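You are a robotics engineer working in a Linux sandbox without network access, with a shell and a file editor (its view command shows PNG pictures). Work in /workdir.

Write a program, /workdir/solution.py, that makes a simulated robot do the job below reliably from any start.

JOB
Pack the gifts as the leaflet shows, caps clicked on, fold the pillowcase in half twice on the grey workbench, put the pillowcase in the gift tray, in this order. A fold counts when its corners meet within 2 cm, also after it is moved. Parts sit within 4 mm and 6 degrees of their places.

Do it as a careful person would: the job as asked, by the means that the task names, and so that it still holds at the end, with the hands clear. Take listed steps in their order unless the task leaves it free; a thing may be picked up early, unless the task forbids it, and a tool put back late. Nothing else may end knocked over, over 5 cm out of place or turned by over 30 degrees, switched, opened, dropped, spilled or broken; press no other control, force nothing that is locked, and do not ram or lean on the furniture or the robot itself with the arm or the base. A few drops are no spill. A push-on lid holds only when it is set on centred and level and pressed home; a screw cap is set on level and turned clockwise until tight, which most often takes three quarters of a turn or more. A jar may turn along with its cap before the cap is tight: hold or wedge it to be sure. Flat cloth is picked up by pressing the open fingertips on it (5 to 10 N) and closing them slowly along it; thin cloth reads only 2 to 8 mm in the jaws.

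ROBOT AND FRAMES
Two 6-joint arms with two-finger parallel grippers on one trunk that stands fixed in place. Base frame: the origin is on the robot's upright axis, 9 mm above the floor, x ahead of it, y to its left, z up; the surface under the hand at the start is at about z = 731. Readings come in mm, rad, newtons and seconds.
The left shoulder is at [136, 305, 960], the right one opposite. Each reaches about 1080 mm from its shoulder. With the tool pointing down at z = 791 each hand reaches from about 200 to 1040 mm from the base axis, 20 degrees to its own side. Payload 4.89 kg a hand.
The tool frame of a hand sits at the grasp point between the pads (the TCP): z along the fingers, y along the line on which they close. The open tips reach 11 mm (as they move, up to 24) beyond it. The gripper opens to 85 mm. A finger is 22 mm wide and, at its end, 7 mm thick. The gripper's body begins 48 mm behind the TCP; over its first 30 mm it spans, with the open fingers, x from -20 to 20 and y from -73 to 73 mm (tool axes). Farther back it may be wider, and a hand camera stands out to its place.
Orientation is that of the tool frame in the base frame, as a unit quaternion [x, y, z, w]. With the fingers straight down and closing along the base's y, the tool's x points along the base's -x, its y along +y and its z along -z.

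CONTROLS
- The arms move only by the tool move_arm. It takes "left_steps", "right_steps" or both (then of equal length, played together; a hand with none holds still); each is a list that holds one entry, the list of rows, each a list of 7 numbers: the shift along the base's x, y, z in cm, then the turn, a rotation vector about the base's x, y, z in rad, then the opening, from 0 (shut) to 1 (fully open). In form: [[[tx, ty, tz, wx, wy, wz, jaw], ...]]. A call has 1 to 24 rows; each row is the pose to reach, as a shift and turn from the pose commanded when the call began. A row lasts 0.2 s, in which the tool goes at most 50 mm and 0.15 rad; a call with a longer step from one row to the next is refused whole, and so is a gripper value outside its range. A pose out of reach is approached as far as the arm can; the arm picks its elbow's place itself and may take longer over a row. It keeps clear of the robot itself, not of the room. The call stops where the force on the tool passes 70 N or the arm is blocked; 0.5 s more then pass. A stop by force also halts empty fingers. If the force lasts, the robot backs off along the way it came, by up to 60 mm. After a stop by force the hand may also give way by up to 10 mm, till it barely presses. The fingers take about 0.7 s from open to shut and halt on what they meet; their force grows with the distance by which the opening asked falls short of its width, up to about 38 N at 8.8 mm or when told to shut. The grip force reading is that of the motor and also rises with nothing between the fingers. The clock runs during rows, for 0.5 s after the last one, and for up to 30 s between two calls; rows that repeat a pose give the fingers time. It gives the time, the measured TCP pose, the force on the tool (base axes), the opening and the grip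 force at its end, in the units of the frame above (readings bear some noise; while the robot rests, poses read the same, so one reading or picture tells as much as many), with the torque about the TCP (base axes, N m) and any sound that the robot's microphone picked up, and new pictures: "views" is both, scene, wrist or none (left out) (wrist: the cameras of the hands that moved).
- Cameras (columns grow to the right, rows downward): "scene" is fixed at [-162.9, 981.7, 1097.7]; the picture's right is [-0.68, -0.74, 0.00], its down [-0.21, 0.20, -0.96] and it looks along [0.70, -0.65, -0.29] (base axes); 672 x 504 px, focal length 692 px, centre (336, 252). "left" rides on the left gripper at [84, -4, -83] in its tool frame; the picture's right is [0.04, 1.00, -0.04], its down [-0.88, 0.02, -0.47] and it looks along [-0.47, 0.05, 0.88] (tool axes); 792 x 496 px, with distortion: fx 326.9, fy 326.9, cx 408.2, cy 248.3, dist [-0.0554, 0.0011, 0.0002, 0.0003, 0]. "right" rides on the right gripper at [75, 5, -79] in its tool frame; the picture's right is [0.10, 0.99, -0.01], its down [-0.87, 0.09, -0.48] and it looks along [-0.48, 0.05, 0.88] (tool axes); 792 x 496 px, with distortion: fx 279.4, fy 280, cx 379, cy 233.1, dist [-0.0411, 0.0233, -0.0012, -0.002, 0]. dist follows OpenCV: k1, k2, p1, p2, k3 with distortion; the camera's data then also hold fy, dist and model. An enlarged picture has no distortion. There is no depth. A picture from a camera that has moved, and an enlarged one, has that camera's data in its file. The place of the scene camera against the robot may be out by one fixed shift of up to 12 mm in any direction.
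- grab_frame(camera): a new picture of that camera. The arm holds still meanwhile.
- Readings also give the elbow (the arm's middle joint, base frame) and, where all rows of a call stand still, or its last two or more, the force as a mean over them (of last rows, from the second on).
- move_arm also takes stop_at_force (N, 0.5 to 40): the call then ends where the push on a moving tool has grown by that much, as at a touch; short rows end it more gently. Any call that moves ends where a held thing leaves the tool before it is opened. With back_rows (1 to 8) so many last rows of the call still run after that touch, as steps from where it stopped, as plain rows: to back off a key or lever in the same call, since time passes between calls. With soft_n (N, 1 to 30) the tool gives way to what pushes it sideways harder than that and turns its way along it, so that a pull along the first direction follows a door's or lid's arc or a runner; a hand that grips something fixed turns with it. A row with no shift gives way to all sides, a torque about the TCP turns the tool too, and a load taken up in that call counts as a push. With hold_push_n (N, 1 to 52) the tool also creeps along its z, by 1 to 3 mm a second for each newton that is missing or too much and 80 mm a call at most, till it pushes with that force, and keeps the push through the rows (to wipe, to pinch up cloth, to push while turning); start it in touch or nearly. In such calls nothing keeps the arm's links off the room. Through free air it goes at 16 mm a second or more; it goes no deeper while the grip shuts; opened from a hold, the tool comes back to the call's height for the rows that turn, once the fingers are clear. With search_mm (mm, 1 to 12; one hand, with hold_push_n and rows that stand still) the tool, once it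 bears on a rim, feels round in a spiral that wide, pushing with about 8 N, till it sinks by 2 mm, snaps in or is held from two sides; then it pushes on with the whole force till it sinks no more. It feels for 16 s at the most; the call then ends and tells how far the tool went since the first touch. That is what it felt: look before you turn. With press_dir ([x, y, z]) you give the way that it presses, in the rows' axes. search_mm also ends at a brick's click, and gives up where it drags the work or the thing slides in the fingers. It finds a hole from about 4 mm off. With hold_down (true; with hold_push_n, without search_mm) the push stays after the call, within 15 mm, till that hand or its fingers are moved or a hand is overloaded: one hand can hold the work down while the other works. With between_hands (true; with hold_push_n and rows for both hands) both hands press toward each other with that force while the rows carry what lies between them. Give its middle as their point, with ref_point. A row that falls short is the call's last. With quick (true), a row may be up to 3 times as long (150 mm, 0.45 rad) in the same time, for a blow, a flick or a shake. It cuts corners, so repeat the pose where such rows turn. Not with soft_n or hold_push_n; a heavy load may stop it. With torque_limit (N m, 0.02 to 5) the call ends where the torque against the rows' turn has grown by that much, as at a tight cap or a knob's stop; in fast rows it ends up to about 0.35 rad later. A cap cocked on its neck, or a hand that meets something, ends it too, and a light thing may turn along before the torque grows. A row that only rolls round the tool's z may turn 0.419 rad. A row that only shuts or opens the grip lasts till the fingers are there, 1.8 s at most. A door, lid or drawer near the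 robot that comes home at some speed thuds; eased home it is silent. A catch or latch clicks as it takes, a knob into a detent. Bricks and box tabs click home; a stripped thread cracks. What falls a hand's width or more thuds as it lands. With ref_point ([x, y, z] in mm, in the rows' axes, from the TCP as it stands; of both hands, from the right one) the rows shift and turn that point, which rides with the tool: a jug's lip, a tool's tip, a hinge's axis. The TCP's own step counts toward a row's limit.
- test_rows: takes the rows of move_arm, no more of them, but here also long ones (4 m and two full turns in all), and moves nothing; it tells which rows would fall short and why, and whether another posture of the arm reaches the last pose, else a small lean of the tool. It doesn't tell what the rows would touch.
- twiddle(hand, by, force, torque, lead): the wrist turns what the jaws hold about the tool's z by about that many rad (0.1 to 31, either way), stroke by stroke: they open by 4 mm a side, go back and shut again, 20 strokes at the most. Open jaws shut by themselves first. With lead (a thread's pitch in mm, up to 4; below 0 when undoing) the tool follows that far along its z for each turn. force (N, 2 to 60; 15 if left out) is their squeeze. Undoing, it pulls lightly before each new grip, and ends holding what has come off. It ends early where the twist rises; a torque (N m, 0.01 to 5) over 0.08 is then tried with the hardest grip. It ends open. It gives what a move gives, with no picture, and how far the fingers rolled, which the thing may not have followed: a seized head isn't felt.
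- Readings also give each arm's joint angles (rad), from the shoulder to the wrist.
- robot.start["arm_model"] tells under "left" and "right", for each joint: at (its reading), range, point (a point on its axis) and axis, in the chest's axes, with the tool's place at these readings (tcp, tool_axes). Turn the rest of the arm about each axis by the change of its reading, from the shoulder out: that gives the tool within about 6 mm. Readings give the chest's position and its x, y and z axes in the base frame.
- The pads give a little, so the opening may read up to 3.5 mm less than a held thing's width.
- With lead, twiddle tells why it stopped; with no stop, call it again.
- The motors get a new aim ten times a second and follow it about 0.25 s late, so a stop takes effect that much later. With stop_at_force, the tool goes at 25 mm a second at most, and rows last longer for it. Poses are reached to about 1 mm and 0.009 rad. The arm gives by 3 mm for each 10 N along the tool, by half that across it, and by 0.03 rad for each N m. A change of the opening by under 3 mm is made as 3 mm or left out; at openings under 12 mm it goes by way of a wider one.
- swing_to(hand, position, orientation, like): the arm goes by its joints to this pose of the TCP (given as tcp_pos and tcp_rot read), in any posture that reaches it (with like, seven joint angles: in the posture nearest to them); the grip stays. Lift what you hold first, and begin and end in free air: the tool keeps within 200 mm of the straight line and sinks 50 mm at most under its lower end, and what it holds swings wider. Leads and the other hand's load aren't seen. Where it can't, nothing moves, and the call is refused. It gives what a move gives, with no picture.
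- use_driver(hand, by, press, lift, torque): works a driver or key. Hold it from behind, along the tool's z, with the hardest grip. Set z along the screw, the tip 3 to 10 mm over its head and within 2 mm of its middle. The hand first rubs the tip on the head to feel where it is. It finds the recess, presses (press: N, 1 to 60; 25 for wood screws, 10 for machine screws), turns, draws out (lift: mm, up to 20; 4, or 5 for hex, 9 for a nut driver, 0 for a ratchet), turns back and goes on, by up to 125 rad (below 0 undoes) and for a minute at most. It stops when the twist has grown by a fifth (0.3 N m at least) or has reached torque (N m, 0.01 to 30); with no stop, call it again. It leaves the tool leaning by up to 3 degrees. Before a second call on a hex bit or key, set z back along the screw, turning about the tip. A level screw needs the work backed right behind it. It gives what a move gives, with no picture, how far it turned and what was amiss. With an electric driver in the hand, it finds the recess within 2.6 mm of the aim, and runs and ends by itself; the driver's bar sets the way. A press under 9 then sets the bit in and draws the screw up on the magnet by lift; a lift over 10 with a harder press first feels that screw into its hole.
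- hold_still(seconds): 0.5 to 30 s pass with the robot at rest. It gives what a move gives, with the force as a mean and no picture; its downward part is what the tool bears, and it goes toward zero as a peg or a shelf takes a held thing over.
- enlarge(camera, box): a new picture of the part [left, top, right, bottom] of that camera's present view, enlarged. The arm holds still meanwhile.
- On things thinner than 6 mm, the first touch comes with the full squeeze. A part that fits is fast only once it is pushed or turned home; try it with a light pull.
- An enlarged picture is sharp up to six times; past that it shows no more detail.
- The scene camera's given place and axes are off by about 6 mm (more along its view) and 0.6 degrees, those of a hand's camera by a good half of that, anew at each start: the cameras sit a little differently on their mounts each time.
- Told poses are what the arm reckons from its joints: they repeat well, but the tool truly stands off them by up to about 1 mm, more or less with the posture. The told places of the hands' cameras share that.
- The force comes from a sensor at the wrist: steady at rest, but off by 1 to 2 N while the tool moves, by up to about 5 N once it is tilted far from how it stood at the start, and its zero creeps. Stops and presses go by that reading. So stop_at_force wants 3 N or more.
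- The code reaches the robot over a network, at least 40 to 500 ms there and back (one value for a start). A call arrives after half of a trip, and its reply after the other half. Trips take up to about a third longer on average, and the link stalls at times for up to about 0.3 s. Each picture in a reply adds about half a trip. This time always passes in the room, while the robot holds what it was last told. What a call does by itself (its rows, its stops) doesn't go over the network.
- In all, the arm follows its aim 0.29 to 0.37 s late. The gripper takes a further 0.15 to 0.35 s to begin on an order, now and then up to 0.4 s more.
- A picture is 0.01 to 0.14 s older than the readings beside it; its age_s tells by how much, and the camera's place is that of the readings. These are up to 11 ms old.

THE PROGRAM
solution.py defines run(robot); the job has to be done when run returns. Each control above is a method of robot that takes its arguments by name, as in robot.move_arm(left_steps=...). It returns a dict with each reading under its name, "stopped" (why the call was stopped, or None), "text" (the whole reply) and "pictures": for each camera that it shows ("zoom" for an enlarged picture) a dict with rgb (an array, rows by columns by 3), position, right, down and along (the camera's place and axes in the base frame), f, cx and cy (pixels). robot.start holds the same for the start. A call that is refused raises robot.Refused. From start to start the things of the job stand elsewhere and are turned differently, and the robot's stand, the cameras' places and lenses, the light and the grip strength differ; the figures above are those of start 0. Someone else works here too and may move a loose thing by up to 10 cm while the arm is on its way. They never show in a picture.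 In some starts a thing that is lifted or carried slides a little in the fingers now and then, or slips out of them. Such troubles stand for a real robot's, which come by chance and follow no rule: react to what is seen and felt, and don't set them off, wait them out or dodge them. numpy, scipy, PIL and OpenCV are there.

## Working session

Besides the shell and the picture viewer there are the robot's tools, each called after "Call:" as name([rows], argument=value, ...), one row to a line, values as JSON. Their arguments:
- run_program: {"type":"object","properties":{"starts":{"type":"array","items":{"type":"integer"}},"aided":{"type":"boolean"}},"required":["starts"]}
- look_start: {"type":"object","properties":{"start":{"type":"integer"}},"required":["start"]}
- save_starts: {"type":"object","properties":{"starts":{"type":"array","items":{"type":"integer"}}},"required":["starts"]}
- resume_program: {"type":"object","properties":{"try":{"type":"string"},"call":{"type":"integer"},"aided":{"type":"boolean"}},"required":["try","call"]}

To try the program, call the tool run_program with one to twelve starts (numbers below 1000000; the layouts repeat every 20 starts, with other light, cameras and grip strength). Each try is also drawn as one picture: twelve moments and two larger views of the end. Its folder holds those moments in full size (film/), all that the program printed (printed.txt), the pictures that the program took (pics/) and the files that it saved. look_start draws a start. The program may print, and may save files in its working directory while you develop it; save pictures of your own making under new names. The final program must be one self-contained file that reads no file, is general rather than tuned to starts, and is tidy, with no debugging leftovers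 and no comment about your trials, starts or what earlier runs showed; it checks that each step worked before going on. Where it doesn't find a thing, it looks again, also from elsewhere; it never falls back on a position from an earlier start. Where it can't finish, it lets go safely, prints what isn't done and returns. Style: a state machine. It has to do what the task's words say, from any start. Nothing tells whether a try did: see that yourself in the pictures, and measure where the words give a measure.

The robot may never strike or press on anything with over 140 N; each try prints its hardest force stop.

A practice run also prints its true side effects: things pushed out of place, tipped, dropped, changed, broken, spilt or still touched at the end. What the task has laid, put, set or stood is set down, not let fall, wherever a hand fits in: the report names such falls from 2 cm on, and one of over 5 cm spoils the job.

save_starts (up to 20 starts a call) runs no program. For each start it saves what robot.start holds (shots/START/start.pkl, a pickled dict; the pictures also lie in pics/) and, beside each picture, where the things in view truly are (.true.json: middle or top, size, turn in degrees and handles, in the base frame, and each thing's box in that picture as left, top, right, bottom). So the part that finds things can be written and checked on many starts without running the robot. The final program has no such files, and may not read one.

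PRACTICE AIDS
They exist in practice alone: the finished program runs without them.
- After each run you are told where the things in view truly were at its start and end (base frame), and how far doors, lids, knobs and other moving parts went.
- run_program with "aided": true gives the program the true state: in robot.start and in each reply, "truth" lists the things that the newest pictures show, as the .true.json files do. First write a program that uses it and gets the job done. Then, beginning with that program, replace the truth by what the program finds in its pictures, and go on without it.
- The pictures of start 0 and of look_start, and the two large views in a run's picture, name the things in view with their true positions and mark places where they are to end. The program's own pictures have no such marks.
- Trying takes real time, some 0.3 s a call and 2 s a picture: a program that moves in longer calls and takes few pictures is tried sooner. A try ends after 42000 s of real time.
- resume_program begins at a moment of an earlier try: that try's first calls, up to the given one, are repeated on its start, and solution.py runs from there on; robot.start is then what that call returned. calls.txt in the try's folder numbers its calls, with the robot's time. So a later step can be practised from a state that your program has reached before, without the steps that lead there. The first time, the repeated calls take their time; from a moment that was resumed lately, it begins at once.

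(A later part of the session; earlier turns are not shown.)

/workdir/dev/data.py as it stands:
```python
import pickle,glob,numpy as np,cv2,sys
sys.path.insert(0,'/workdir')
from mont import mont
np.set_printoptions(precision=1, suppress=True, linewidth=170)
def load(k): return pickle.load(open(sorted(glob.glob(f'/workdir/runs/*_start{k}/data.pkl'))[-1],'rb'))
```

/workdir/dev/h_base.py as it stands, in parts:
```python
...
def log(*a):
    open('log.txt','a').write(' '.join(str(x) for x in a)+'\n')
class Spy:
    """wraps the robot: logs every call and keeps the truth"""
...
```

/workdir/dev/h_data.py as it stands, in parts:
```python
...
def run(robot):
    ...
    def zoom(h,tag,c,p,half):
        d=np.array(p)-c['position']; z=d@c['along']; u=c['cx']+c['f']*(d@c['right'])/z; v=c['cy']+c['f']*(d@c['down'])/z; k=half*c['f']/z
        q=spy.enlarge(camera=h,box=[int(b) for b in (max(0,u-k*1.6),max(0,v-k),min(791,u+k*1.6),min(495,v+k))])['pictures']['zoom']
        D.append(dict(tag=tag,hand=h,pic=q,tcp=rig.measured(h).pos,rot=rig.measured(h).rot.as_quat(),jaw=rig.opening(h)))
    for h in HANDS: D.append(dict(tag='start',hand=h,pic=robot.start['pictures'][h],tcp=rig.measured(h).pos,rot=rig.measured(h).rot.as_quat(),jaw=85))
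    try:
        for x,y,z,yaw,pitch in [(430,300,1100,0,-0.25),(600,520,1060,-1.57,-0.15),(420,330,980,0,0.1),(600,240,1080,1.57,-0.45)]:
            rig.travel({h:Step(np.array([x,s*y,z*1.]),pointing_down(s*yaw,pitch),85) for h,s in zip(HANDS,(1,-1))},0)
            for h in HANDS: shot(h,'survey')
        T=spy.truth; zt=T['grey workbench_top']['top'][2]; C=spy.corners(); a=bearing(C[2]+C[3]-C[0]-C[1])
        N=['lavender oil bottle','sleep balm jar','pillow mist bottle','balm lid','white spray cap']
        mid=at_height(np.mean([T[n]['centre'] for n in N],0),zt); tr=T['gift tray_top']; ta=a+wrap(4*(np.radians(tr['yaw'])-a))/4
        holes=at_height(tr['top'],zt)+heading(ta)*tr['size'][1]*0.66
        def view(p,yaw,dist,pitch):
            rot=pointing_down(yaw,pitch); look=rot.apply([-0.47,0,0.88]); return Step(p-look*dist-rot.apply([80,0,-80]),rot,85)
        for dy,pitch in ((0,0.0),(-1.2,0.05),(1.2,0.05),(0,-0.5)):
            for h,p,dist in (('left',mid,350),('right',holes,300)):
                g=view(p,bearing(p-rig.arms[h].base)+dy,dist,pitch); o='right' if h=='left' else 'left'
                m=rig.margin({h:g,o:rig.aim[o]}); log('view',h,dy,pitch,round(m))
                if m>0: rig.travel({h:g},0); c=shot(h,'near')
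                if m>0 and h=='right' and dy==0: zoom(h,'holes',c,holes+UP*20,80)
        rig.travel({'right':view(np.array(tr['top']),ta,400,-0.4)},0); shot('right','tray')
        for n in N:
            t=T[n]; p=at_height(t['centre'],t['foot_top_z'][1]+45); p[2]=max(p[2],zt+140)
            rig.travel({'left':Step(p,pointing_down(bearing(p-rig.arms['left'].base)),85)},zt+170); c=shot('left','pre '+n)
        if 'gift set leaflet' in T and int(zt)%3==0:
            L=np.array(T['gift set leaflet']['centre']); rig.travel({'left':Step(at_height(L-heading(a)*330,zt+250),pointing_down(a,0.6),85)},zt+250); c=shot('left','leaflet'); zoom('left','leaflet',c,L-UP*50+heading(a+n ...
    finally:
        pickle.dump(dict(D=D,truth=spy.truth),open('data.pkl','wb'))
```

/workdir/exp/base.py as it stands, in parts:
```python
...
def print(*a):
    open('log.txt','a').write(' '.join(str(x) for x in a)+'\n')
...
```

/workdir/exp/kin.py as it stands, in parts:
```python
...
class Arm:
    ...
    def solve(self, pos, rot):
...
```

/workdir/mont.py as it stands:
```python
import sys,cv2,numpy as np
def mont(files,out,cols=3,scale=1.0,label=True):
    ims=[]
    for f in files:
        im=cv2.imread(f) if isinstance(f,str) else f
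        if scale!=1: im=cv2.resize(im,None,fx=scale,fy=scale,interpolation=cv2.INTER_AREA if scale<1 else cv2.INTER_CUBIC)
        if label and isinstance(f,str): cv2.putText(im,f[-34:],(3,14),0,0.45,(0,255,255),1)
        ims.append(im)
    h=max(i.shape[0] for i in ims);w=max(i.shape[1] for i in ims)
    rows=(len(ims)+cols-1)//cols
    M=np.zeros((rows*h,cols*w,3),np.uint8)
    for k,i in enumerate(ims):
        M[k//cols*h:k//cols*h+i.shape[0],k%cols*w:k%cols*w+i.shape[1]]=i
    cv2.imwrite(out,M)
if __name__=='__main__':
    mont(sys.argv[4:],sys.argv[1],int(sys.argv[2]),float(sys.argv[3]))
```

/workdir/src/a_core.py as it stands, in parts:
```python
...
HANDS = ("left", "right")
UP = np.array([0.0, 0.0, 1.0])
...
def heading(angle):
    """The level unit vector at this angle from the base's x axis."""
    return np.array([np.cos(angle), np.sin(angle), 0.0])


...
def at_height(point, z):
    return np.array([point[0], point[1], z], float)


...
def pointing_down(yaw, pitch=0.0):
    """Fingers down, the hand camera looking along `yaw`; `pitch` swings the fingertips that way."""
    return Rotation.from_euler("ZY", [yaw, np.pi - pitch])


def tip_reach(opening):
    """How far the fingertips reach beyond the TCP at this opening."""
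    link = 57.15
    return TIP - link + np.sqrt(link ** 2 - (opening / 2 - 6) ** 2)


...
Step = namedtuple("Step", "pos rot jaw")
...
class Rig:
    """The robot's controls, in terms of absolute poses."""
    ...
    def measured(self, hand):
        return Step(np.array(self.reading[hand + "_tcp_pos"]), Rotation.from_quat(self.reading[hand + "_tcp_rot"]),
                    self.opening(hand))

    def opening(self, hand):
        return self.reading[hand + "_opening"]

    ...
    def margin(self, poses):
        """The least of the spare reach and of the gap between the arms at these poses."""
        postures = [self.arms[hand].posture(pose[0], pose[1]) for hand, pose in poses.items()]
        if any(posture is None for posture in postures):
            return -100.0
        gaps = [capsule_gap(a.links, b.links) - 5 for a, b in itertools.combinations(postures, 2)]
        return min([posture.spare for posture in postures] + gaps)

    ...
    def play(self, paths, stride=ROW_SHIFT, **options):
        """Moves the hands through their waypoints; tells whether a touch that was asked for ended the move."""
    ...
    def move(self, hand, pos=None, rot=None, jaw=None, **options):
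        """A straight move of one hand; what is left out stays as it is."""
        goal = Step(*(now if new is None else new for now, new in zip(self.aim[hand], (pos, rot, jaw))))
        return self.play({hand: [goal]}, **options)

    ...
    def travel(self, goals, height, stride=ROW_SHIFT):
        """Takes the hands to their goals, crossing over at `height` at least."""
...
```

View /workdir/v/a.jpg

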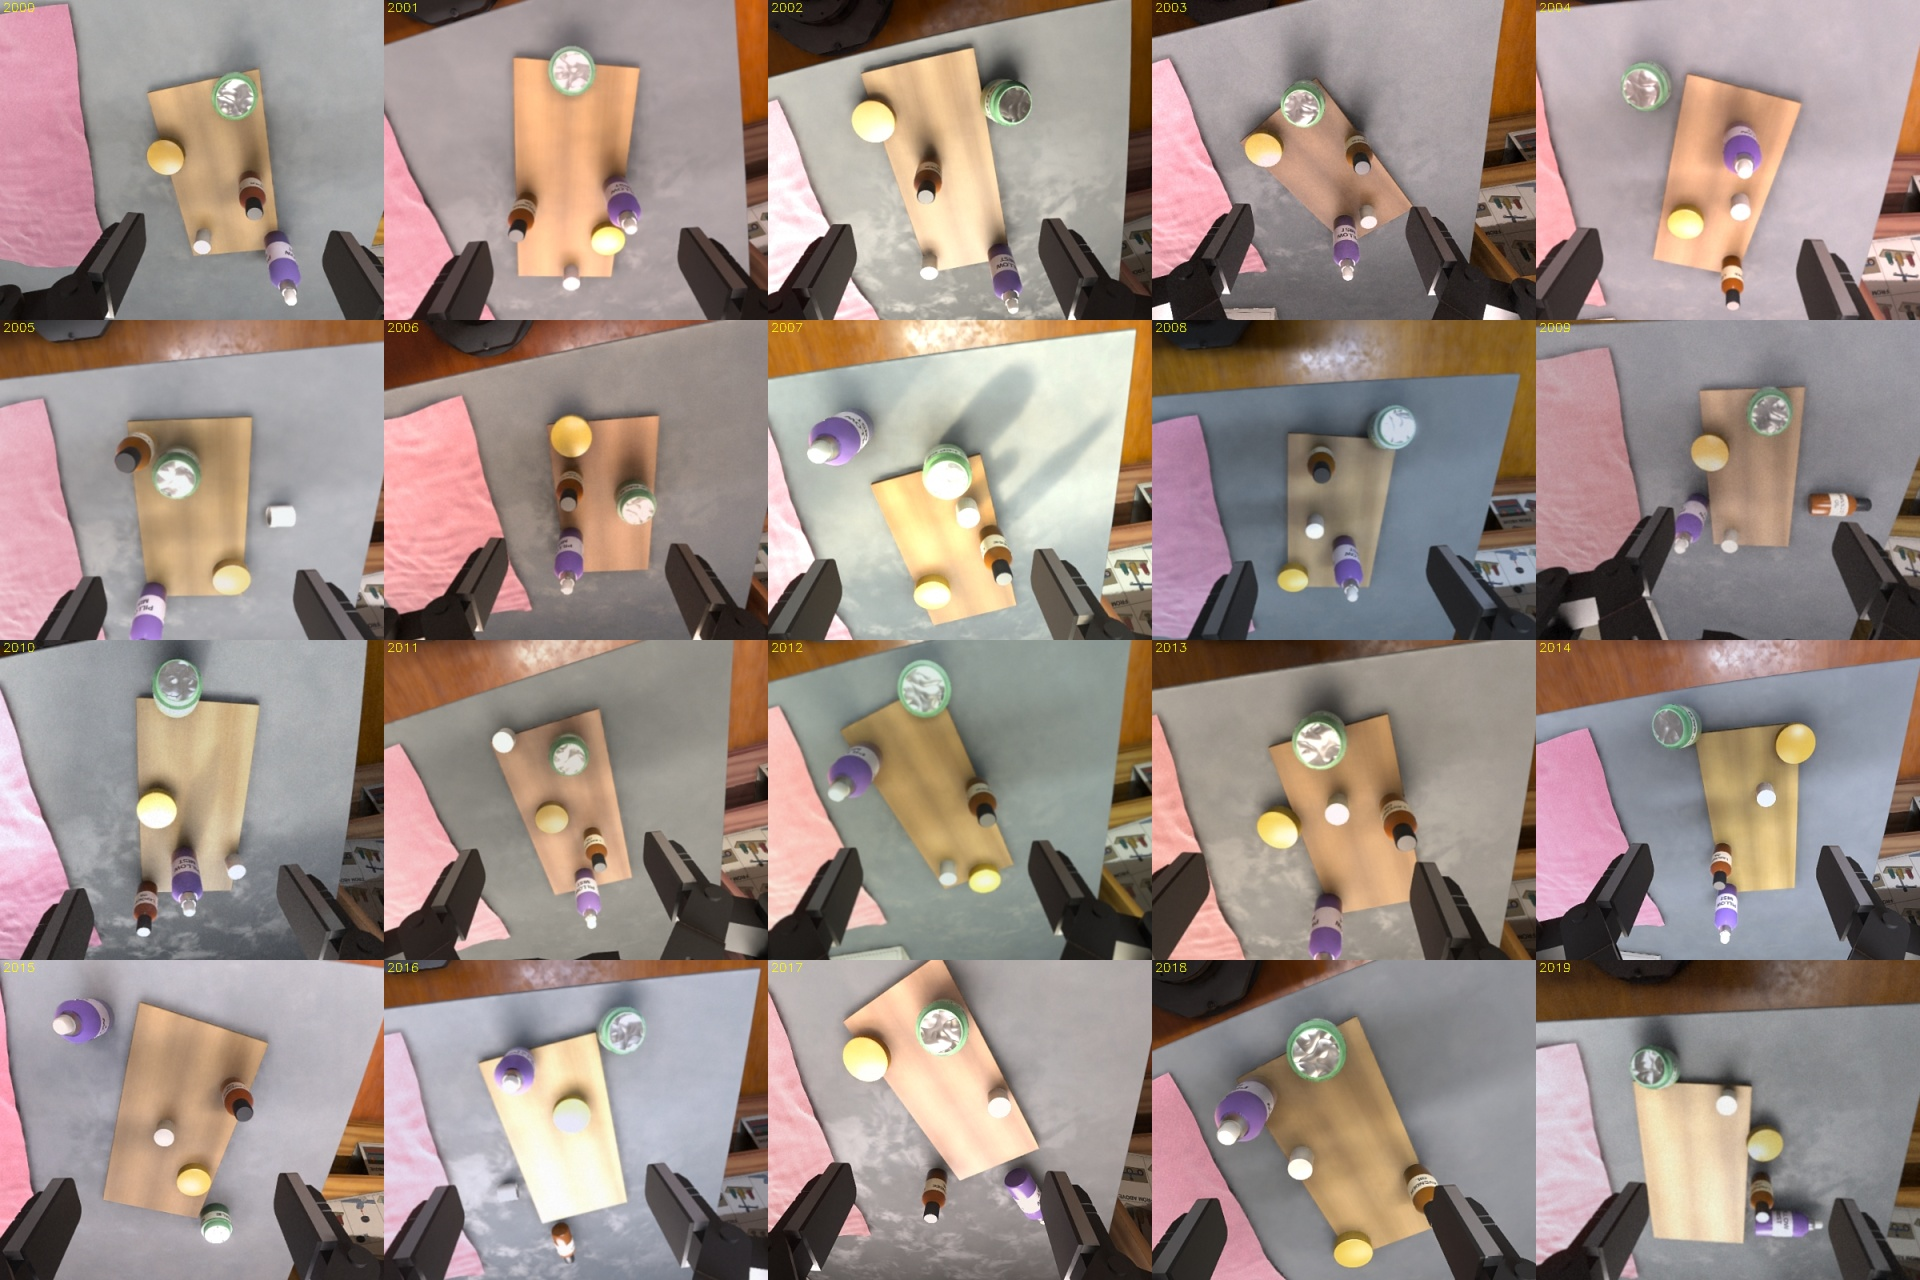

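```bash
cd /workdir && cat > src/b_view.py <<'E'


# ---------------------------------------------------------------- pictures

class Chart:
    """A level grid of points: its columns run along `angle`, its rows to the left of that."""

    def __init__(self, centre, angle, size, cell):
        self.centre, self.cell = np.array(centre, float), cell
        self.axes = np.array([heading(angle), heading(angle + np.pi / 2)])
        self.shape = (int(size[1] / cell), int(size[0] / cell))
        self.middle = (np.array(self.shape[::-1]) - 1) / 2

    def place(self, cells):
        return self.centre + (np.asarray(cells) - self.middle) * self.cell @ self.axes

    def cells(self, points):
        return (np.asarray(points) - self.centre) @ self.axes.T / self.cell + self.middle

    def points(self):
        return self.place(np.stack(np.meshgrid(np.arange(self.shape[1]), np.arange(self.shape[0])), -1))


def gripper_boxes(opening):
    """Boxes round the fingers and the gripper's body, as corners in the tool frame."""
    inner, tip = opening / 2, tip_reach(opening)
    boxes = [list(itertools.product((-38, 38), (-45, 45), (-100, -72)))]
    for side in (-1, 1):
        boxes.append(list(itertools.product((-14, 14), (side * (inner - 3), side * (inner + 12)), (tip - 42, tip + 3))))
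        boxes.append(list(itertools.product((-17, 17), (side * (inner - 1), side * (inner + 30)), (tip - 38,)))
                     + list(itertools.product((-22, 22), (side * 5, side * (inner + 36)), (-78,))))
    return np.array(boxes, float)


class View:
    """A picture of a hand's camera; `mount` is the shared correction (turn, shift) of that camera's told place."""

    def __init__(self, picture, hand_pose, mount):
        self.rgb = np.ascontiguousarray(picture["rgb"])
        self.hand_pose, self.mount = hand_pose, mount
        self.told_axes = Rotation.from_matrix([picture["right"], picture["down"], picture["along"]]).as_matrix()
        self.told_position = np.array(picture["position"], float)
        self.focal = np.array([picture["f"], picture.get("fy") or picture["f"]])
        self.centre = np.array([picture["cx"], picture["cy"]])
        self.distortion = np.zeros(5) if picture.get("dist") is None else np.array(picture["dist"], float)
        self.free = np.full(self.rgb.shape[:2], 255, np.uint8)
        for box in gripper_boxes(hand_pose.jaw):
            self.cover(self.free, hand_pose.pos + hand_pose.rot.apply(box))

    @property
    def axes(self):
        return cv2.Rodrigues(self.mount[:3])[0] @ self.told_axes

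    @property
    def position(self):
        return self.told_position + self.mount[3:] @ self.told_axes

    def project(self, points):
        local = (np.asarray(points) - self.position) @ self.axes.T
        flat = local[..., :2] / np.maximum(local[..., 2:], 1.0)
        x, y = flat[..., 0], flat[..., 1]
        k1, k2, p1, p2, k3 = self.distortion
        square = np.minimum(x * x + y * y, 4.0)
        radial = 1 + square * (k1 + square * (k2 + square * k3))
        bent = np.stack([x * radial + 2 * p1 * x * y + p2 * (square + 2 * x * x),
                         y * radial + 2 * p2 * x * y + p1 * (square + 2 * y * y)], -1)
        return np.clip(bent * self.focal + self.centre, -2e4, 2e4)

    def local_rays(self, pixels):
        bent = (np.asarray(pixels, float).reshape(-1, 1, 2) - self.centre) / self.focal
        flat = cv2.undistortPointsIter(bent, np.eye(3), self.distortion, None, None, (cv2.TERM_CRITERIA_COUNT, 20, 0))
        rays = np.c_[flat[:, 0], np.ones(len(flat))]
        return rays / np.linalg.norm(rays, axis=1, keepdims=True)

    def on_level(self, pixels, height):
        """Where the rays through these pixels meet a level plane."""
        rays = self.local_rays(pixels) @ self.axes
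        return self.position + rays * (height - self.position[2]) / np.minimum(rays[:, 2:], -1e-3)

    def cover(self, mask, points):
        """Blanks what the convex body with these corners hides."""
        cv2.fillConvexPoly(mask, cv2.convexHull(np.round(self.project(points)).astype(np.int32)), 0)

    def sample(self, points, layer=None):
        """The colours (or the values of another layer) at these points, and whether each is in plain view."""
        pixels = self.project(points)
        return lookup(self.rgb if layer is None else layer, pixels), lookup(self.free, pixels) == 255


def lookup(image, pixels):
    """Bilinear samples of an image; zero outside it."""
    flat = np.asarray(pixels, np.float32).reshape(-1, 2)
    padded = np.resize(flat, (len(flat) // 1024 + 1, 1024, 2))
    values = cv2.remap(image, padded, None, cv2.INTER_LINEAR)
    return values.reshape(-1, *image.shape[2:])[:len(flat)].reshape(*pixels.shape[:-1], *image.shape[2:])


def crossing(origin_a, rays_a, origin_b, rays_b):
    """For pairs of rays: the points where they pass each other, and the angles by which they miss."""
    normal = np.cross(rays_a, rays_b)
    size = np.maximum((normal ** 2).sum(-1, keepdims=True), 1e-12)
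    base = origin_b - origin_a
    far_a = (np.cross(base, rays_b) * normal).sum(-1, keepdims=True) / size
    far_b = (np.cross(base, rays_a) * normal).sum(-1, keepdims=True) / size
    miss = (base * normal).sum(-1, keepdims=True) / np.sqrt(size) / np.maximum(np.hypot(far_a, far_b), 1.0)
    return (origin_a + rays_a * far_a + origin_b + rays_b * far_b) / 2, miss[..., 0]


def landmarks(view, chart):
    """Rays and descriptors of distinct spots, found in the picture as laid flat on the chart."""
    flat, seen = view.sample(chart.points(), cv2.cvtColor(view.rgb, cv2.COLOR_RGB2GRAY))
    flat = cv2.createCLAHE(2.0, (6, 10)).apply(flat)
    spots, looks = cv2.SIFT_create(1500, contrastThreshold=0.015).detectAndCompute(
        flat, cv2.erode(seen.astype(np.uint8), np.ones((21, 21))))
    if len(spots) < 2:
        return np.zeros((0, 3)), None
    return view.local_rays(view.project(chart.place([spot.pt for spot in spots]))), looks


def calibrate(views, mounts, chart):
    """Corrects the cameras' mounts till the rays to common landmarks meet; returns the landmarks' places."""
    marks = [landmarks(view, chart) for view in views]
    pairs = []
    for (a, (rays_a, looks_a)), (b, (rays_b, looks_b)) in itertools.combinations(zip(views, marks), 2):
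        if looks_a is None or looks_b is None or np.linalg.norm(a.position - b.position) < 60:
            continue
        found = np.array([(best.queryIdx, best.trainIdx) for best, second in cv2.BFMatcher().knnMatch(looks_a, looks_b, 2)
                          if best.distance < 0.75 * second.distance], int).reshape(-1, 2)
        rays_a, rays_b = rays_a[found[:, 0]], rays_b[found[:, 1]]
        points, miss = crossing(a.position, rays_a @ a.axes, b.position, rays_b @ b.axes)
        good = (abs(miss) < 0.03) & (points[:, 2] > -60) & (points[:, 2] < chart.centre[2] + 200)
        pairs.append((a, rays_a[good], b, rays_b[good]))

    def crossings():
        found = [crossing(a.position, rays_a @ a.axes, b.position, rays_b @ b.axes) for a, rays_a, b, rays_b in pairs]
        return [np.concatenate(column) for column in zip(*found)]

    def misfit(values):
        for mount, change in zip(mounts, values.reshape(-1, 6)):
            mount[:] = change * np.repeat([0.005, 3.0], 3)
        return np.r_[crossings()[1] / 0.001, values]

    values = np.zeros(6 * len(mounts))
    for tolerance in (5.0, 1.0):
        values = least_squares(misfit, values, loss="cauchy", f_scale=tolerance, diff_step=None, max_nfev=30).x
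    misfit(values)
    points, miss = crossings()
    return points[abs(miss) < 0.002]
E
cat >> dev/data.py <<'E'
for _f in sorted(glob.glob('/workdir/src/[a-c]_*.py')): exec(compile(open(_f).read(),_f,'exec'))
def views_of(d,mounts,sel=lambda x:True):
    out=[]
    for x in d['D']:
        if sel(x):
            v=View(x['pic'],Step(x['tcp'],Rotation.from_quat(x['rot']),x['jaw']),mounts[x['hand']]); v.tag=x['tag']; v.hand=x['hand']; out.append(v)
    return out
E
cat > dev/t_cal.py <<'E'
exec(open('/workdir/dev/data.py').read())
import time
M={}
for k in map(int,sys.argv[1:]):
    d=load(k); zt=d['truth']['grey workbench_top']['top'][2]; res=[]
    for tags in (('survey','start'),('survey','near','tray','start')):
        m={h:np.zeros(6) for h in HANDS}; t=time.time()
        V=views_of(d,m,lambda x:x['tag'] in tags)
        P=calibrate(V,list(m.values()),Chart((620,0,740),0,(1000,1700),1.3))
        z=P[:,2]-zt; h,_=np.histogram(z,np.arange(-6.5,12))
        print(k,len(P),'%.0fs'%(time.time()-t),*[np.r_[m[h_][:3]*1000,m[h_][3:]] for h_ in HANDS],h)
    pickle.dump(m,open(f'/workdir/exp/mount{k}.pkl','wb'))
E
python3 dev/t_cal.py 2000 2002 2008 2016; python3 - <<'E'
exec(open('/workdir/dev/data.py').read())
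ims=[]
for k in (2000,2002,2008,2016):
    d=load(k); m=pickle.load(open(f'/workdir/exp/mount{k}.pkl','rb'))
    for v in views_of(d,m,lambda x:x['tag']=='near')[:2]:
        im=v.rgb[...,::-1].copy(); cv2.drawContours(im,cv2.findContours(v.free,1,1)[0],-1,(0,255,0),1); ims.append(im)
mont(ims,'/workdir/v/a.jpg',4,0.5)
E
```

```text
2000 464 3s [ 0.3  5.5 -0.  -2.5 -0.3  4.2] [-0.9 -1.6  8.3  1.3  1.1  2. ] [ 0  0  0  2  7  7  6  9  6  6 11 22 22 34 17  8  4  5]
2000 1188 7s [-0.5  5.5 -0.8 -2.4  0.1  3.7] [-2.2 -1.6  7.3  1.4  1.5  2. ] [ 0  2  4  3 17 16 23 15 18 25 42 80 84 86 55 38 28 14]
2002 869 3s [-1.2  2.6 -2.1 -0.8 -0.3 -5. ] [-3.1 -1.  -1.2 -1.4  0.1  2.1] [  1   6   2   6  19  38 100 111  45  39  37  49  51  40  16   9   8   6]
2002 3397 7s [-0.6  2.5 -1.4 -0.9 -0.4 -4.3] [-2.4 -1.  -1.9 -1.3 -0.2  2.2] [  6   9  13  35  63 173 454 540 237 118 131 144 149 108  72  33  20  23]
2008 513 3s [ 3.1  3.7  1.1 -4.2 -1.6  4.9] [-3.6 -3.6 -4.5  1.8  0.3 -0.8] [ 0  0  1  0  3  1  5  8  7  9 14 22 14 10  8  3  3  3]
2008 1934 8s [ 4.1  4.1  2.1 -3.3 -2.3  3.8] [-1.7 -3.1 -3.2  1.7 -0.5 -1.4] [ 0  0  1  5  5  9 16 14 21 31 41 57 63 43 29 19  8 14]
2016 783 3s [ 3.9 -4.2  0.  -1.2  1.6  3. ] [-3.4  2.5  3.3 -4.8  3.3 -3.3] [ 3  6  4  4  8 20 29 47 41 43 43 46 59 45 23  9 10  3]
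2016 2780 8s [ 3.9 -4.5 -1.2 -1.6  2.3  3.5] [-2.1  1.2  3.2 -5.3  2.7 -2.6] [  7   4  19   8  36  76 143 195 149 146 126 132 142 124  91  55  30  31]
```

View /workdir/v/a.jpg

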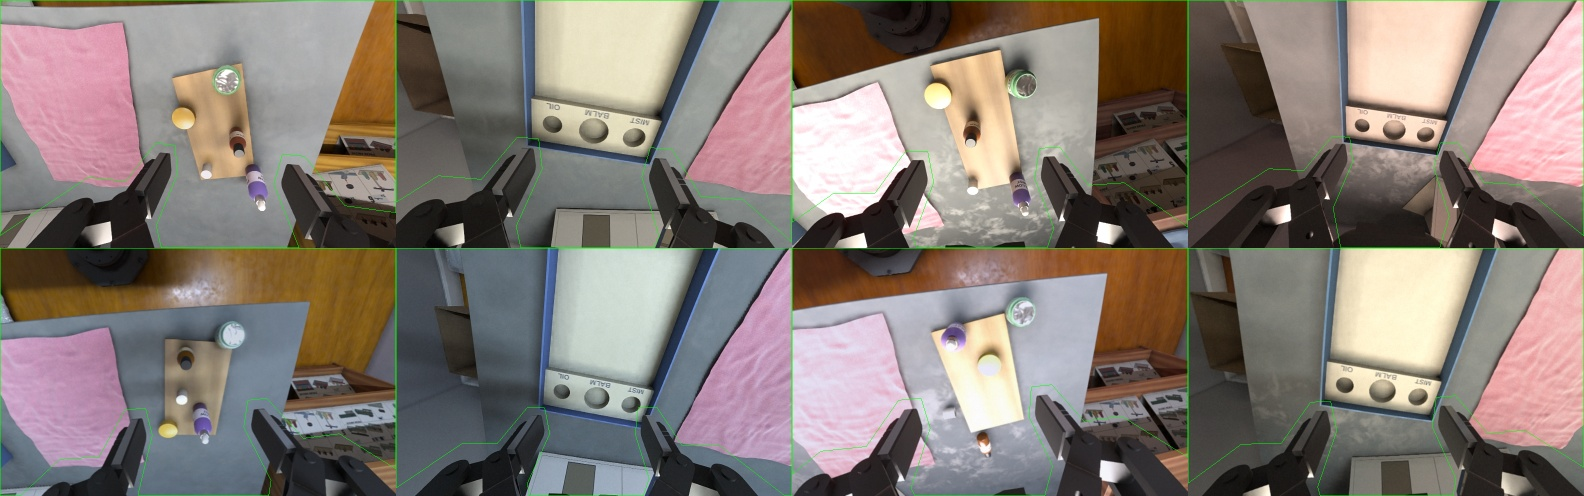

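```bash
cd /workdir && (python3 dev/t_cal.py 2001 2003 2004 2005 2006 2007 2009 2010 > exp/cal1.txt & python3 dev/t_cal.py 2011 2012 2013 2014 2015 2017 2018 2019 > exp/cal2.txt; wait); cat exp/cal1.txt exp/cal2.txt | cut -c1-80 | paste - - | cut -c1-170
cat >> src/b_view.py <<'E'


def edge_normals(view, points, tangents):
    """Where edge points lie in the picture, the normals there, and the pixels per mm."""
    pixels = view.project(points)
    along = view.project(points + tangents * 0.5) - pixels
    normals = along[..., ::-1] * (1, -1) / np.maximum(np.linalg.norm(along, axis=-1, keepdims=True), 1e-9)
    return pixels, normals, view.focal[0] / np.maximum((points - view.position) @ view.axes[2], 1.0)


def nearest_edges(view, points, tangents, reach):
    """Searches across predicted edges; gives the pixels found, their normals, pixels per mm, and their clarity (0 to 1)."""
    pixels, normals, zoom = edge_normals(view, points, tangents)
    span = max(reach * np.median(zoom), 2.0)
    offsets = np.arange(-np.ceil(span) - 1.5, np.ceil(span) + 2, 0.5)
    lines = pixels[:, None] + offsets[:, None] * normals[:, None]
    beside = normals[:, None, ::-1] * (1, -1)
    colours = np.mean([lookup(view.smooth, lines + beside * side) for side in (-1, 0, 1)], axis=0)
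    slope = np.linalg.norm(colours[:, 4:] - colours[:, :-4], axis=-1) / 2
    left, here, right = slope[:, :-2], slope[:, 1:-1], slope[:, 2:]
    offsets = offsets[3:-3]
    merit = np.sqrt(here) * ((here >= left) & (here >= right)) * np.exp(-(offsets / span) ** 2)
    best = np.arange(len(points)), merit.argmax(1)
    shift = offsets[best[1]] + 0.25 * (left - right)[best] / np.minimum((left - 2 * here + right)[best], -1e-6)
    clarity = np.clip(here[best] / 4 - 0.5, 0, 1) * (merit[best] > 0) * (lookup(view.free, lines[:, [0, -1]]).min(1) == 255)
    return pixels + shift[:, None] * normals, normals, zoom, clarity


def fit_edges(views, outline, values, reaches, spread=np.inf, visible=None):
    """Fits a model to the edges in the pictures; gives its values and the share of its outline that lies on an edge.

    outline(values, eye) gives points and tangents, visible(values, eye, points) which of them can be seen;
    `spread` tells how far each value is expected to lie from its first guess.
    """
    guess = values = np.array(values, float)
    for reach in (*reaches, None):
        found = []
        for view in views:
            points, tangents = outline(values, view.position)
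            used = view.sample(points)[1] & (visible(values, view.position, points) if visible else True)
            if used.any():
                found.append((view, used, *nearest_edges(view, points[used], tangents[used], reach or reaches[-1])))
        if not found:
            return values, 0.0

        def gaps(trial):
            return np.concatenate([((view.project(outline(trial, view.position)[0][used]) - pixels) * normals).sum(-1) / zoom
                                   for view, used, pixels, normals, zoom, _ in found])

        clarity = np.concatenate([item[-1] for item in found])
        gap = gaps(values)
        if reach is None:
            return values, float(np.mean(clarity * np.exp(-(gap / 1.2) ** 2)))
        slopes = np.stack([(gaps(values + 1e-3 * change) - gap) / 1e-3 for change in np.eye(len(values))], 1)
        stiffness = np.diag(np.ones(len(values)) / np.square(spread) + 1e-6)
        step = np.zeros(len(values))
        for tolerance in reach * np.array([1, 0.5, 0.3, 0.25]):
            weighted = slopes.T * clarity / (1 + ((gap + slopes @ step) / tolerance) ** 2)
            step = np.linalg.solve(weighted @ slopes + stiffness, stiffness @ (guess - values) - weighted @ gap)
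        values = values + step
E
python3 - <<'E'
import re
s=open('/workdir/src/b_view.py').read()
s=s.replace('''        self.hand_pose, self.mount = hand_pose, mount
''','''        self.smooth = cv2.GaussianBlur(self.rgb.astype(np.float32), (0, 0), 0.8)
        self.hand_pose, self.mount = hand_pose, mount
''')
open('/workdir/src/b_view.py','w').write(s)
exec(open('/workdir/dev/data.py').read())
k=2000
d=load(k); m=pickle.load(open(f'/workdir/exp/mount{k}.pkl','rb')); T=d['truth']; print(T['gift tray'],T['gift tray_top'])
print(load(2019)['truth']['sleep balm jar'],load(2019)['truth']['pillow mist bottle'],load(2002)['truth']['gift set leaflet'])
V=views_of(d,m,lambda x:x['hand']=='right' and x['tag'] in('near','holes','tray'))
c=np.array(T['gift tray']['centre']); a=np.radians(T['gift tray']['yaw']+90); ims=[]
for v in V[:2]+V[-2:]:
    ch=Chart(at_height(c,731+24)+heading(a)*110,a+np.pi/2,(260,160),0.4)
    im=v.sample(ch.points())[0][...,::-1].copy()
    for x in range(-120,121,20):
        for y in range(40,190,20): cv2.circle(im,tuple(np.round(ch.cells(c+heading(a)*y+heading(a+np.pi/2)*x)).astype(int)),1,(0,0,255),-1)
    ims.append(im)
mont(ims,'/workdir/v/a.jpg',2,1)
E
```

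```text
2001 1016 5s [-4.3  3.7  0.7 -1.1  3.8 -3.2] [-1.4  0.5  1.5  1.9 -0.4 -5.9] [ 1	2001 2823 11s [-3.2  3.7  1.3 -1.1  3.2 -3.1] [ 0.1  0.5  2.4  1.6 -1.1 -5.6] [ 
2003 845 6s [ 2.8 -0.7  4.6  0.6  1.4 -4.1] [ 5.6  0.1 -4.4 -2.2  4.1  5.3] [ 0 	2003 2321 11s [ 3.8 -0.3  4.   1.   1.2 -5.1] [ 7.7  0.2 -4.8 -2.2  3.1  5.4] [ 
2004 641 6s [-7.2 -0.7 -6.5 -0.5  1.3  5.6] [ 2.9 -3.6  2.7 -4.  -1.7  2.7] [ 1 	2004 2488 12s [-5.9 -0.8 -7.1 -1.2  0.9  6.6] [ 4.6 -3.2  2.2 -3.7 -2.5  3.6] [ 
2005 642 5s [-4.   1.2  0.7  1.6 -1.2  3.4] [-1.3 -0.6  3.   0.   4.4  4.5] [ 0 	2005 1983 13s [-3.7  1.1 -0.   1.6 -2.3  3.2] [-0.7 -1.5  3.9 -0.6  4.2  4.4] [ 
2006 1230 5s [ 3.4 -3.7 -2.9  0.5 -0.6 -4.1] [-0.3  6.9  4.5 -4.9 -2.   5.2] [  	2006 3382 12s [ 2.1 -2.2 -1.8  1.2 -0.4 -3.9] [ 0.3  6.4  4.9 -5.2 -2.2  4.5] [ 
2007 674 5s [-6.1 -2.1  9.4  4.5  1.5  0.3] [ 7.8 -6.5  1.3 -2.5  1.7  3.7] [ 0 	2007 2430 12s [-5.4 -2.4  9.   4.4  1.4  1.1] [ 8.4 -6.6 -0.  -2.3  0.8  4.9] [ 
2009 262 5s [ 1.  11.  -0.4 -0.6 -0.2 -6.8] [-7.4 -0.9  5.7 -5.9 -3.   0.4] [ 2 	2009 1003 12s [ 0.4  8.7 -2.3 -2.5  0.6 -6.5] [-6.6 -2.4  4.3 -6.6 -3.5  1.3] [ 
2010 720 5s [ 1.3 -4.6 -2.   1.9 -1.7  4.2] [ 0.2 -1.6 -6.8 -1.8 -0.  -2.4] [ 2 	2010 2694 9s [ 0.7 -4.7 -1.6  1.6 -1.6  4.2] [ 1.7 -1.4 -5.6 -2.1 -0.4 -3.5] [  
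2011 512 5s [-1.2 -5.1  3.4  1.   0.4 -3.9] [-1.7 -8.   5.8 -1.8 -1.3  4.6] [ 0 	2011 1592 10s [ 0.1 -3.7  3.6  3.5 -1.1 -5. ] [-1.4 -7.4  6.  -1.2 -1.7  5.3] [ 
2012 541 4s [ 5.4  1.3  1.7 -1.6 -2.3 -2.1] [-0.2  2.3  5.  -0.5 -0.1  4.3] [ 0 	2012 1771 11s [ 5.5  1.   1.6 -2.  -2.3 -1.1] [-0.7  0.9  3.7 -1.2 -0.1  4.4] [ 
2013 823 5s [-1.1 -4.4  3.8  8.   0.5  2.2] [ 6.7 -2.6 -0.  -2.3 -3.4 -2.9] [ 1 	2013 2183 11s [-1.5 -5.5  3.6  7.2  0.6  2.1] [ 6.8 -3.5  0.4 -3.1 -3.4 -3.4] [ 
2014 473 5s [-0.   3.1  0.2 -2.3  1.2  3.3] [ 2.6 -3.   5.3  0.9 -0.9 -6. ] [ 0 	2014 1396 11s [ 1.4  3.3 -0.3 -2.3 -0.1  4.7] [ 3.  -2.7  5.2  1.2 -1.8 -3.6] [ 
2015 534 5s [-1.   5.7  0.1  3.3 -1.2  1.3] [-4.3 -3.   0.1  0.  -2.7  1.7] [ 0 	2015 2082 12s [ 1.5  5.6 -0.2  3.4 -2.1  1.9] [-3.  -2.8 -0.7  0.2 -3.3  2.1] [ 
2017 1308 5s [ 1.1  4.2 -0.9  1.6 -3.6  3.3] [ 1.7  4.6  2.  -4.3  0.4 -1.5] [  	2017 4451 11s [ 0.7  3.5 -1.7  1.3 -3.6  3.1] [ 2.   4.4  2.2 -4.4  0.1 -1.5] [ 
2018 605 5s [ 2.3  4.1  1.9 -0.2  1.  -0.2] [ 4.3 -4.1 -0.6 -3.1 -1.9  3. ] [ 2 	2018 2003 11s [ 1.   4.1  2.4 -0.3  1.1 -0.3] [ 3.7 -4.7 -1.  -3.4 -1.6  2.7] [ 
2019 772 6s [ 5.1 -3.6 -4.1 -4.1 -1.6 -2.2] [-2.5 -1.7 -6.9 -4.6 -2.7 -2.1] [ 0 	2019 2160 12s [ 4.1 -4.5 -4.1 -4.4 -1.2 -2.4] [-3.2 -1.9 -6.8 -4.7 -2.3 -2.1] [ 
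{'name': 'gift tray', 'centre': [753.0, -169.0, 751.0], 'size': [223.0, 335.0, 40.0], 'yaw': -76.0, 'tilt': 0, 'foot_top_z': [731.0, 771.0]} {'name': 'gift tray', 'top': [715.0, -178.0, 735.0], 'size': [214.0, 247.0], 'yaw': -76.0}
{'name': 'sleep balm jar', 'centre': [379.0, 308.0, 755.0], 'size': [46.0, 46.0, 42.0], 'yaw': 33.0, 'tilt': 12, 'foot_top_z': [728.0, 782.0]} {'name': 'pillow mist bottle', 'centre': [602.0, 481.0, 747.0], 'size': [35.0, 35.0, 98.0], 'yaw': 3.0, 'tilt': 90, 'foot_top_z': [726.0, 769.0]} {'name': 'gift set leaflet', 'centre': [905.0, -176.0, 870.0], 'size': [414.0, 190.0, 261.0], 'yaw': -117.0, 'tilt': 0, 'foot_top_z': [739.0, 1000.0]}
```

View /workdir/v/a.jpg

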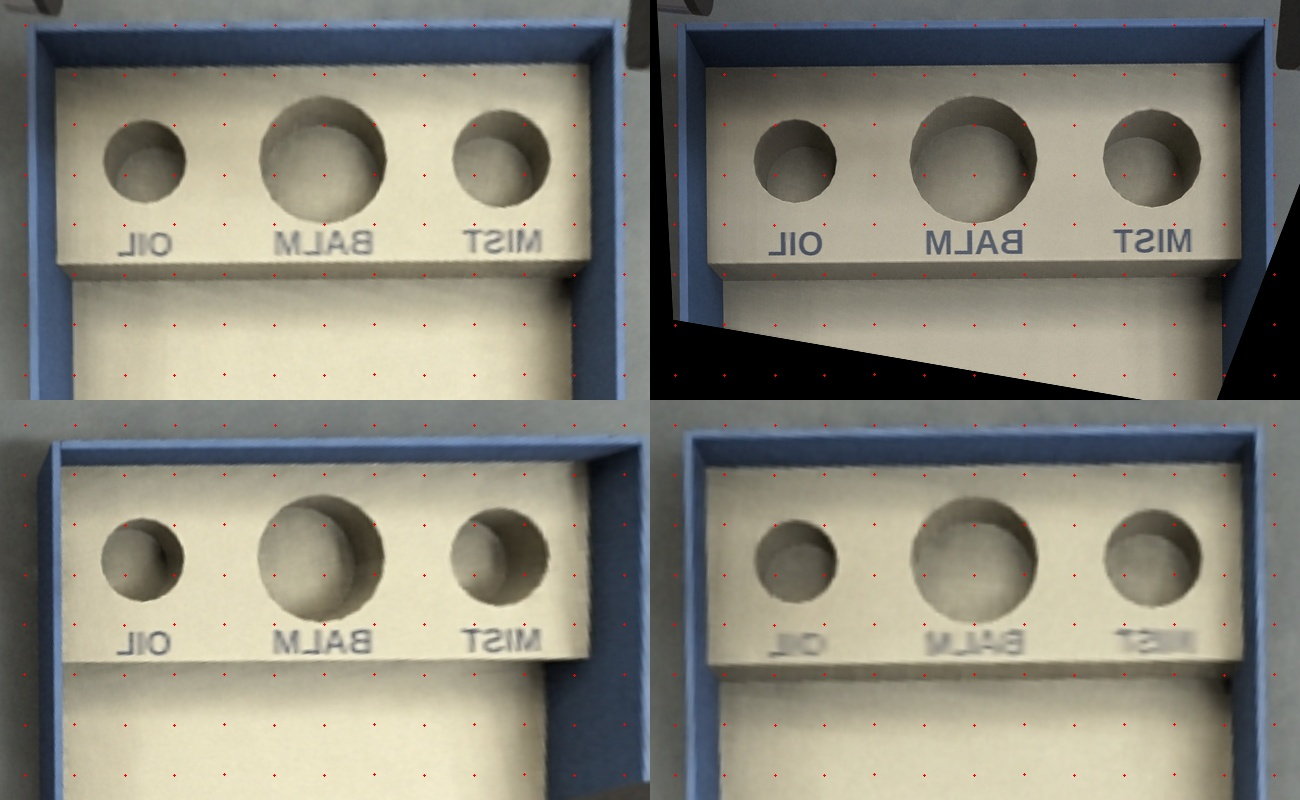

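```bash
cd /workdir && cat > dev/h_p1.py <<'E'

import pickle
def run(robot):
    spy=Spy(robot); rig=Rig(spy); D=[]; T=spy.truth
    def shot(h,tag):
        p=spy.grab_frame(camera=h)['pictures'][h]; D.append(dict(tag=tag,hand=h,pic=p,tcp=rig.measured(h).pos,rot=rig.measured(h).rot.as_quat(),jaw=rig.opening(h),truth=dict(T))); return p
    def zoom(h,tag,c,p,half):
        d=np.array(p)-c['position']; z=d@c['along']; u=c['cx']+c['f']*(d@c['right'])/z; v=c['cy']+c['f']*(d@c['down'])/z; k=half*c['f']/z
        q=spy.enlarge(camera=h,box=[int(b) for b in (max(0,u-k*1.6),max(0,v-k),min(791,u+k*1.6),min(495,v+k))])['pictures']['zoom']
        D.append(dict(tag=tag,hand=h,pic=q,tcp=rig.measured(h).pos,rot=rig.measured(h).rot.as_quat(),jaw=rig.opening(h),truth=dict(T)))
    try:
        rig.travel({'right':Step(np.array([560,-200,1050.]),pointing_down(0),85)},0); shot('right','a')
        zt=T['grey workbench_top']['top'][2]; a=np.radians(T['gift tray']['yaw']+90); s=T['gift tray_top']['size'][1]/247.3
        tc=at_height(T['gift tray']['centre'],zt); f,l=heading(a),heading(a+np.pi/2); relay=tc+l*165-f*130
        P={'lavender oil bottle':(31,80,44,-71.3),'sleep balm jar':(49,45,45,0),'pillow mist bottle':(37,104,64,71.3),'balm lid':(49,16,25,0),'white spray cap':(25,28,32,71.3)}
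        park={'left':Step(np.array([420,400,zt+300.]),pointing_down(0),85),'right':Step(np.array([420,-500,zt+300.]),pointing_down(0),85)}
        for n,(dia,hgt,g,side) in P.items():
            t=T[n]; foot=at_height(t['centre'],t['foot_top_z'][0]); log('PART',n)
            rig.travel({'right':park['right'],'left':Step(foot+UP*(g+70),pointing_down(a),dia*s+20)},zt+200)
            rig.move('left',foot+UP*g); rig.move('left',jaw=0)
            rig.travel({'left':Step(relay+UP*(g+6),pointing_down(a),0)},zt+140+g)
            rig.move('left',relay+UP*(g-5),stride=1.5,stop_at_force=4); rig.move('left',jaw=dia*s+20); rig.shift(['left'],UP*80)
            rig.travel({'left':park['left']},zt+200)
            rot=pointing_down(a+np.pi/2+np.pi+0.0,-1.45)
            g0=Step(relay+UP*(hgt/2+95)-l*130-rot.apply([80,0,-80])*0,pointing_down(a+np.pi/2,0.75),85); g0=g0._replace(pos=at_height(relay-l*150,zt+75))
            log('margin',rig.margin({'right':g0}))
            rig.travel({'right':g0},zt+200); c=shot('right','side0 '+n); zoom('right','side '+n,c,relay+UP*hgt/2,hgt/2+14); log('TR relay',np.array(T[n]['centre'])-relay,T[n]['tilt'])
            yaw=a+(np.pi/4 if n=='sleep balm jar' else np.pi/2)
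            rig.travel({'right':Step(relay+UP*(g+70),pointing_down(a+np.pi/2),dia*s+20)},zt+200)
            rig.move('right',relay+UP*g); rig.move('right',jaw=0)
            hole=tc+(f*126.3+l*side)*s; capping=hgt<30
            z0={'balm lid':49,'white spray cap':108}.get(n,24)*s
            rig.travel({'right':Step(hole+UP*(z0+g+6),pointing_down(yaw),0)},zt+140+g); shot('right','held '+n)
            z1={'balm lid':30,'white spray cap':75}.get(n,0)*s
            rig.move('right',hole+UP*(z1+g),stride=2,stop_at_force=5); log(rig.reading['text'][:60],'foot',rig.measured('right').pos[2]-g-zt)
            rig.play({'right':[rig.aim['right']]*3},hold_push_n=48 if capping else 10,search_mm=4); log('foot',rig.measured('right').pos[2]-g-zt,[x for x in rig.reading['text'].split('\n') if not x.startswith(('left','right','chest'))])
            rig.move('right',jaw=dia*s+8); rig.shift(['right'],UP*70); c=shot('right','after0 '+n); zoom('right','after '+n,c,hole+UP*z0,50); log('TR end',np.array(T[n]['centre'])-hole,T[n]['tilt'],np.array(T[n]['foot_top_z'])-zt)
    finally:
        pickle.dump(dict(D=D,truth=spy.truth),open('parts.pkl','wb'))
E
cat src/a_core.py dev/h_base.py dev/h_p1.py > solution.py
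```

```text
(no output)
```

Call:
run_program(starts=[2000,2008], aided=true)

```text
start 2000: the program crashed; ended at 70 s after 28 calls; force stops 0; side effects: none; picture: runs/026_start2000/film.png
truly, at the start (base frame, mm): pillow mist bottle middle [692.0, 629.0, 791.0], turned -49.0 degrees; sleep balm jar middle [500.0, 507.0, 761.0], turned 4.0 degrees; lavender oil bottle middle [606.0, 560.0, 779.0], turned 139.0 degrees; white spray cap middle [718.0, 522.0, 753.0], turned -111.0 degrees; balm lid middle [599.0, 443.0, 747.0], turned 126.0 degrees; pillowcase middle [688.0, 191.0, 731.0], its own corners [[452.0, 298.0, 732.0], [520.0, 4.0, 732.0], [914.0, 90.0, 733.0], [846.0, 383.0, 732.0]], 100% lying open; grey workbench top [865.0, 203.0, 731.0], turned -76.0 degrees; gift tray top [715.0, -178.0, 735.0], turned -76.0 degrees; small gift board middle [616.0, 522.0, 735.0], turned -65.0 degrees; gift tray middle [753.0, -169.0, 751.0], turned -76.0 degrees
truly, at the end (base frame, mm): pillow mist bottle middle [692.0, 629.0, 791.0], turned -49.0 degrees; sleep balm jar middle [497.0, 514.0, 761.0], turned 4.0 degrees; lavender oil bottle middle [892.0, -207.0, 775.0], turned 138.0 degrees; white spray cap middle [718.0, 522.0, 753.0], turned -111.0 degrees; balm lid middle [599.0, 443.0, 747.0], turned 126.0 degrees; pillowcase middle [688.0, 191.0, 731.0], its own corners [[452.0, 298.0, 732.0], [520.0, 4.0, 732.0], [914.0, 90.0, 733.0], [846.0, 383.0, 732.0]], 100% lying open; grey workbench top [865.0, 203.0, 731.0], turned -76.0 degrees; gift tray top [713.0, -174.0, 735.0], turned -77.0 degrees; small gift board middle [616.0, 522.0, 735.0], turned -65.0 degrees
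Traceback (most recent call last):
  File "solution.py", line 314, in run
    rig.travel({'left':Step(relay+UP*(g+6),pointing_down(a),0)},zt+140+g)
    ~~~~~~~~~~^^^^^^^^^^^^^^^^^^^^^^^^^^^^^^^^^^^^^^^^^^^^^^^^^^^^^^^^^^^
  File "solution.py", line 257, in travel
    self.play(paths, stride)
    ~~~~~~~~~^^^^^^^^^^^^^^^
  File "solution.py", line 198, in play
    raise Slipped("what was held slipped out of the fingers")
<run_path>.Slipped: what was held slipped out of the fingers

start 2008: the program crashed; ended at 71 s after 28 calls; force stops 0; side effects: none; picture: runs/026_start2008/film.png
truly, at the start (base frame, mm): pillow mist bottle middle [598.0, 461.0, 810.0], turned 132.0 degrees; sleep balm jar middle [416.0, 514.0, 777.0], turned -55.0 degrees; lavender oil bottle middle [451.0, 429.0, 798.0], turned -88.0 degrees; white spray cap middle [553.0, 418.0, 772.0], turned -125.0 degrees; balm lid middle [656.0, 378.0, 766.0], turned 75.0 degrees; pillowcase middle [612.0, 130.0, 750.0], its own corners [[399.0, 278.0, 750.0], [412.0, -23.0, 750.0], [815.0, -11.0, 752.0], [802.0, 290.0, 750.0]], 100% lying open; grey workbench top [787.0, 110.0, 750.0], turned -87.0 degrees; gift tray top [570.0, -237.0, 753.0], turned -87.0 degrees; small gift board middle [560.0, 448.0, 754.0], turned -95.0 degrees; gift tray middle [610.0, -235.0, 769.0], turned -87.0 degrees
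truly, at the end (base frame, mm): pillow mist bottle middle [598.0, 461.0, 810.0], turned 132.0 degrees; sleep balm jar middle [368.0, 516.0, 774.0], turned -93.0 degrees; lavender oil bottle middle [741.0, -301.0, 793.0], turned -94.0 degrees; white spray cap middle [553.0, 418.0, 772.0], turned -125.0 degrees; balm lid middle [656.0, 378.0, 766.0], turned 75.0 degrees; pillowcase middle [612.0, 130.0, 750.0], its own corners [[399.0, 278.0, 750.0], [412.0, -23.0, 750.0], [815.0, -11.0, 752.0], [802.0, 290.0, 750.0]], 100% lying open; grey workbench top [787.0, 110.0, 750.0], turned -87.0 degrees; gift tray top [571.0, -235.0, 753.0], turned -87.0 degrees; small gift board middle [560.0, 448.0, 754.0], turned -95.0 degrees
Traceback (most recent call last):
  File "solution.py", line 314, in run
    rig.travel({'left':Step(relay+UP*(g+6),pointing_down(a),0)},zt+140+g)
    ~~~~~~~~~~^^^^^^^^^^^^^^^^^^^^^^^^^^^^^^^^^^^^^^^^^^^^^^^^^^^^^^^^^^^
  File "solution.py", line 257, in travel
    self.play(paths, stride)
    ~~~~~~~~~^^^^^^^^^^^^^^^
  File "solution.py", line 198, in play
    raise Slipped("what was held slipped out of the fingers")
<run_path>.Slipped: what was held slipped out of the fingers
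```

```bash
cd /workdir; for d in runs/026_start2000; do grep -E "PART|TR|foot|search|stop_at|margin" $d/log.txt | cut -c1-420; done; python3 mont.py v/a.jpg 4 0.6 $(ls runs/026_start2000/pics/*zoom.png)
```

```text
PART lavender oil bottle
  [7] t=15.1 real=15 {'stop_at_force': 4} l:[586.9, -39.8, 778.3] F[0.3, -0.5, 1.0] T[0.04, 0.03, 0.01] o29.5 g26.3 stopped in row 5 (left hand): the force on the tool changed by as much as was asked; the commanded pose now lies on the row's line, as far along as the tool got {'stopped in row 5 (left hand)': "the force on the tool changed by as much as was asked; the commanded pose now lies on the row's line, as far 
margin 308.16779360714327
TR relay [ 0.1  0.4 40. ] 0
  [19] t=40.4 real=37 {'stop_at_force': 5} r:[892.2, -207.5, 778.6] F[0.1, -0.2, 0.5] T[0.01, -0.01, 0.01] o29.5 g27.4 stopped in row 15 (right hand): the force on the tool changed by as much as was asked; the commanded pose now lies on the row's line, as far along as the tool got {'stopped in row 15 (right hand)': "the force on the tool changed by as much as was asked; the commanded pose now lies on the row's line, 
left_tcp_r foot 3.6000000000000227
  [20] t=57.7 real=61 {'hold_push_n': 10, 'search_mm': 4} r:[892.3, -207.8, 778.3] F[0.7, 3.2, 7.4] T[-0.03, -0.05, 0.0] o29.5 g26.5  {'the right tool went since the first touch': [0.0, -0.3, -0.3]}
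foot 3.2999999999999545 ['time_s: 57.7', 'the right tool went since the first touch: [0.0, -0.3, -0.3]']
TR end [-0.6  0.6 44. ] 0 [ 4. 84.]
PART sleep balm jar
```

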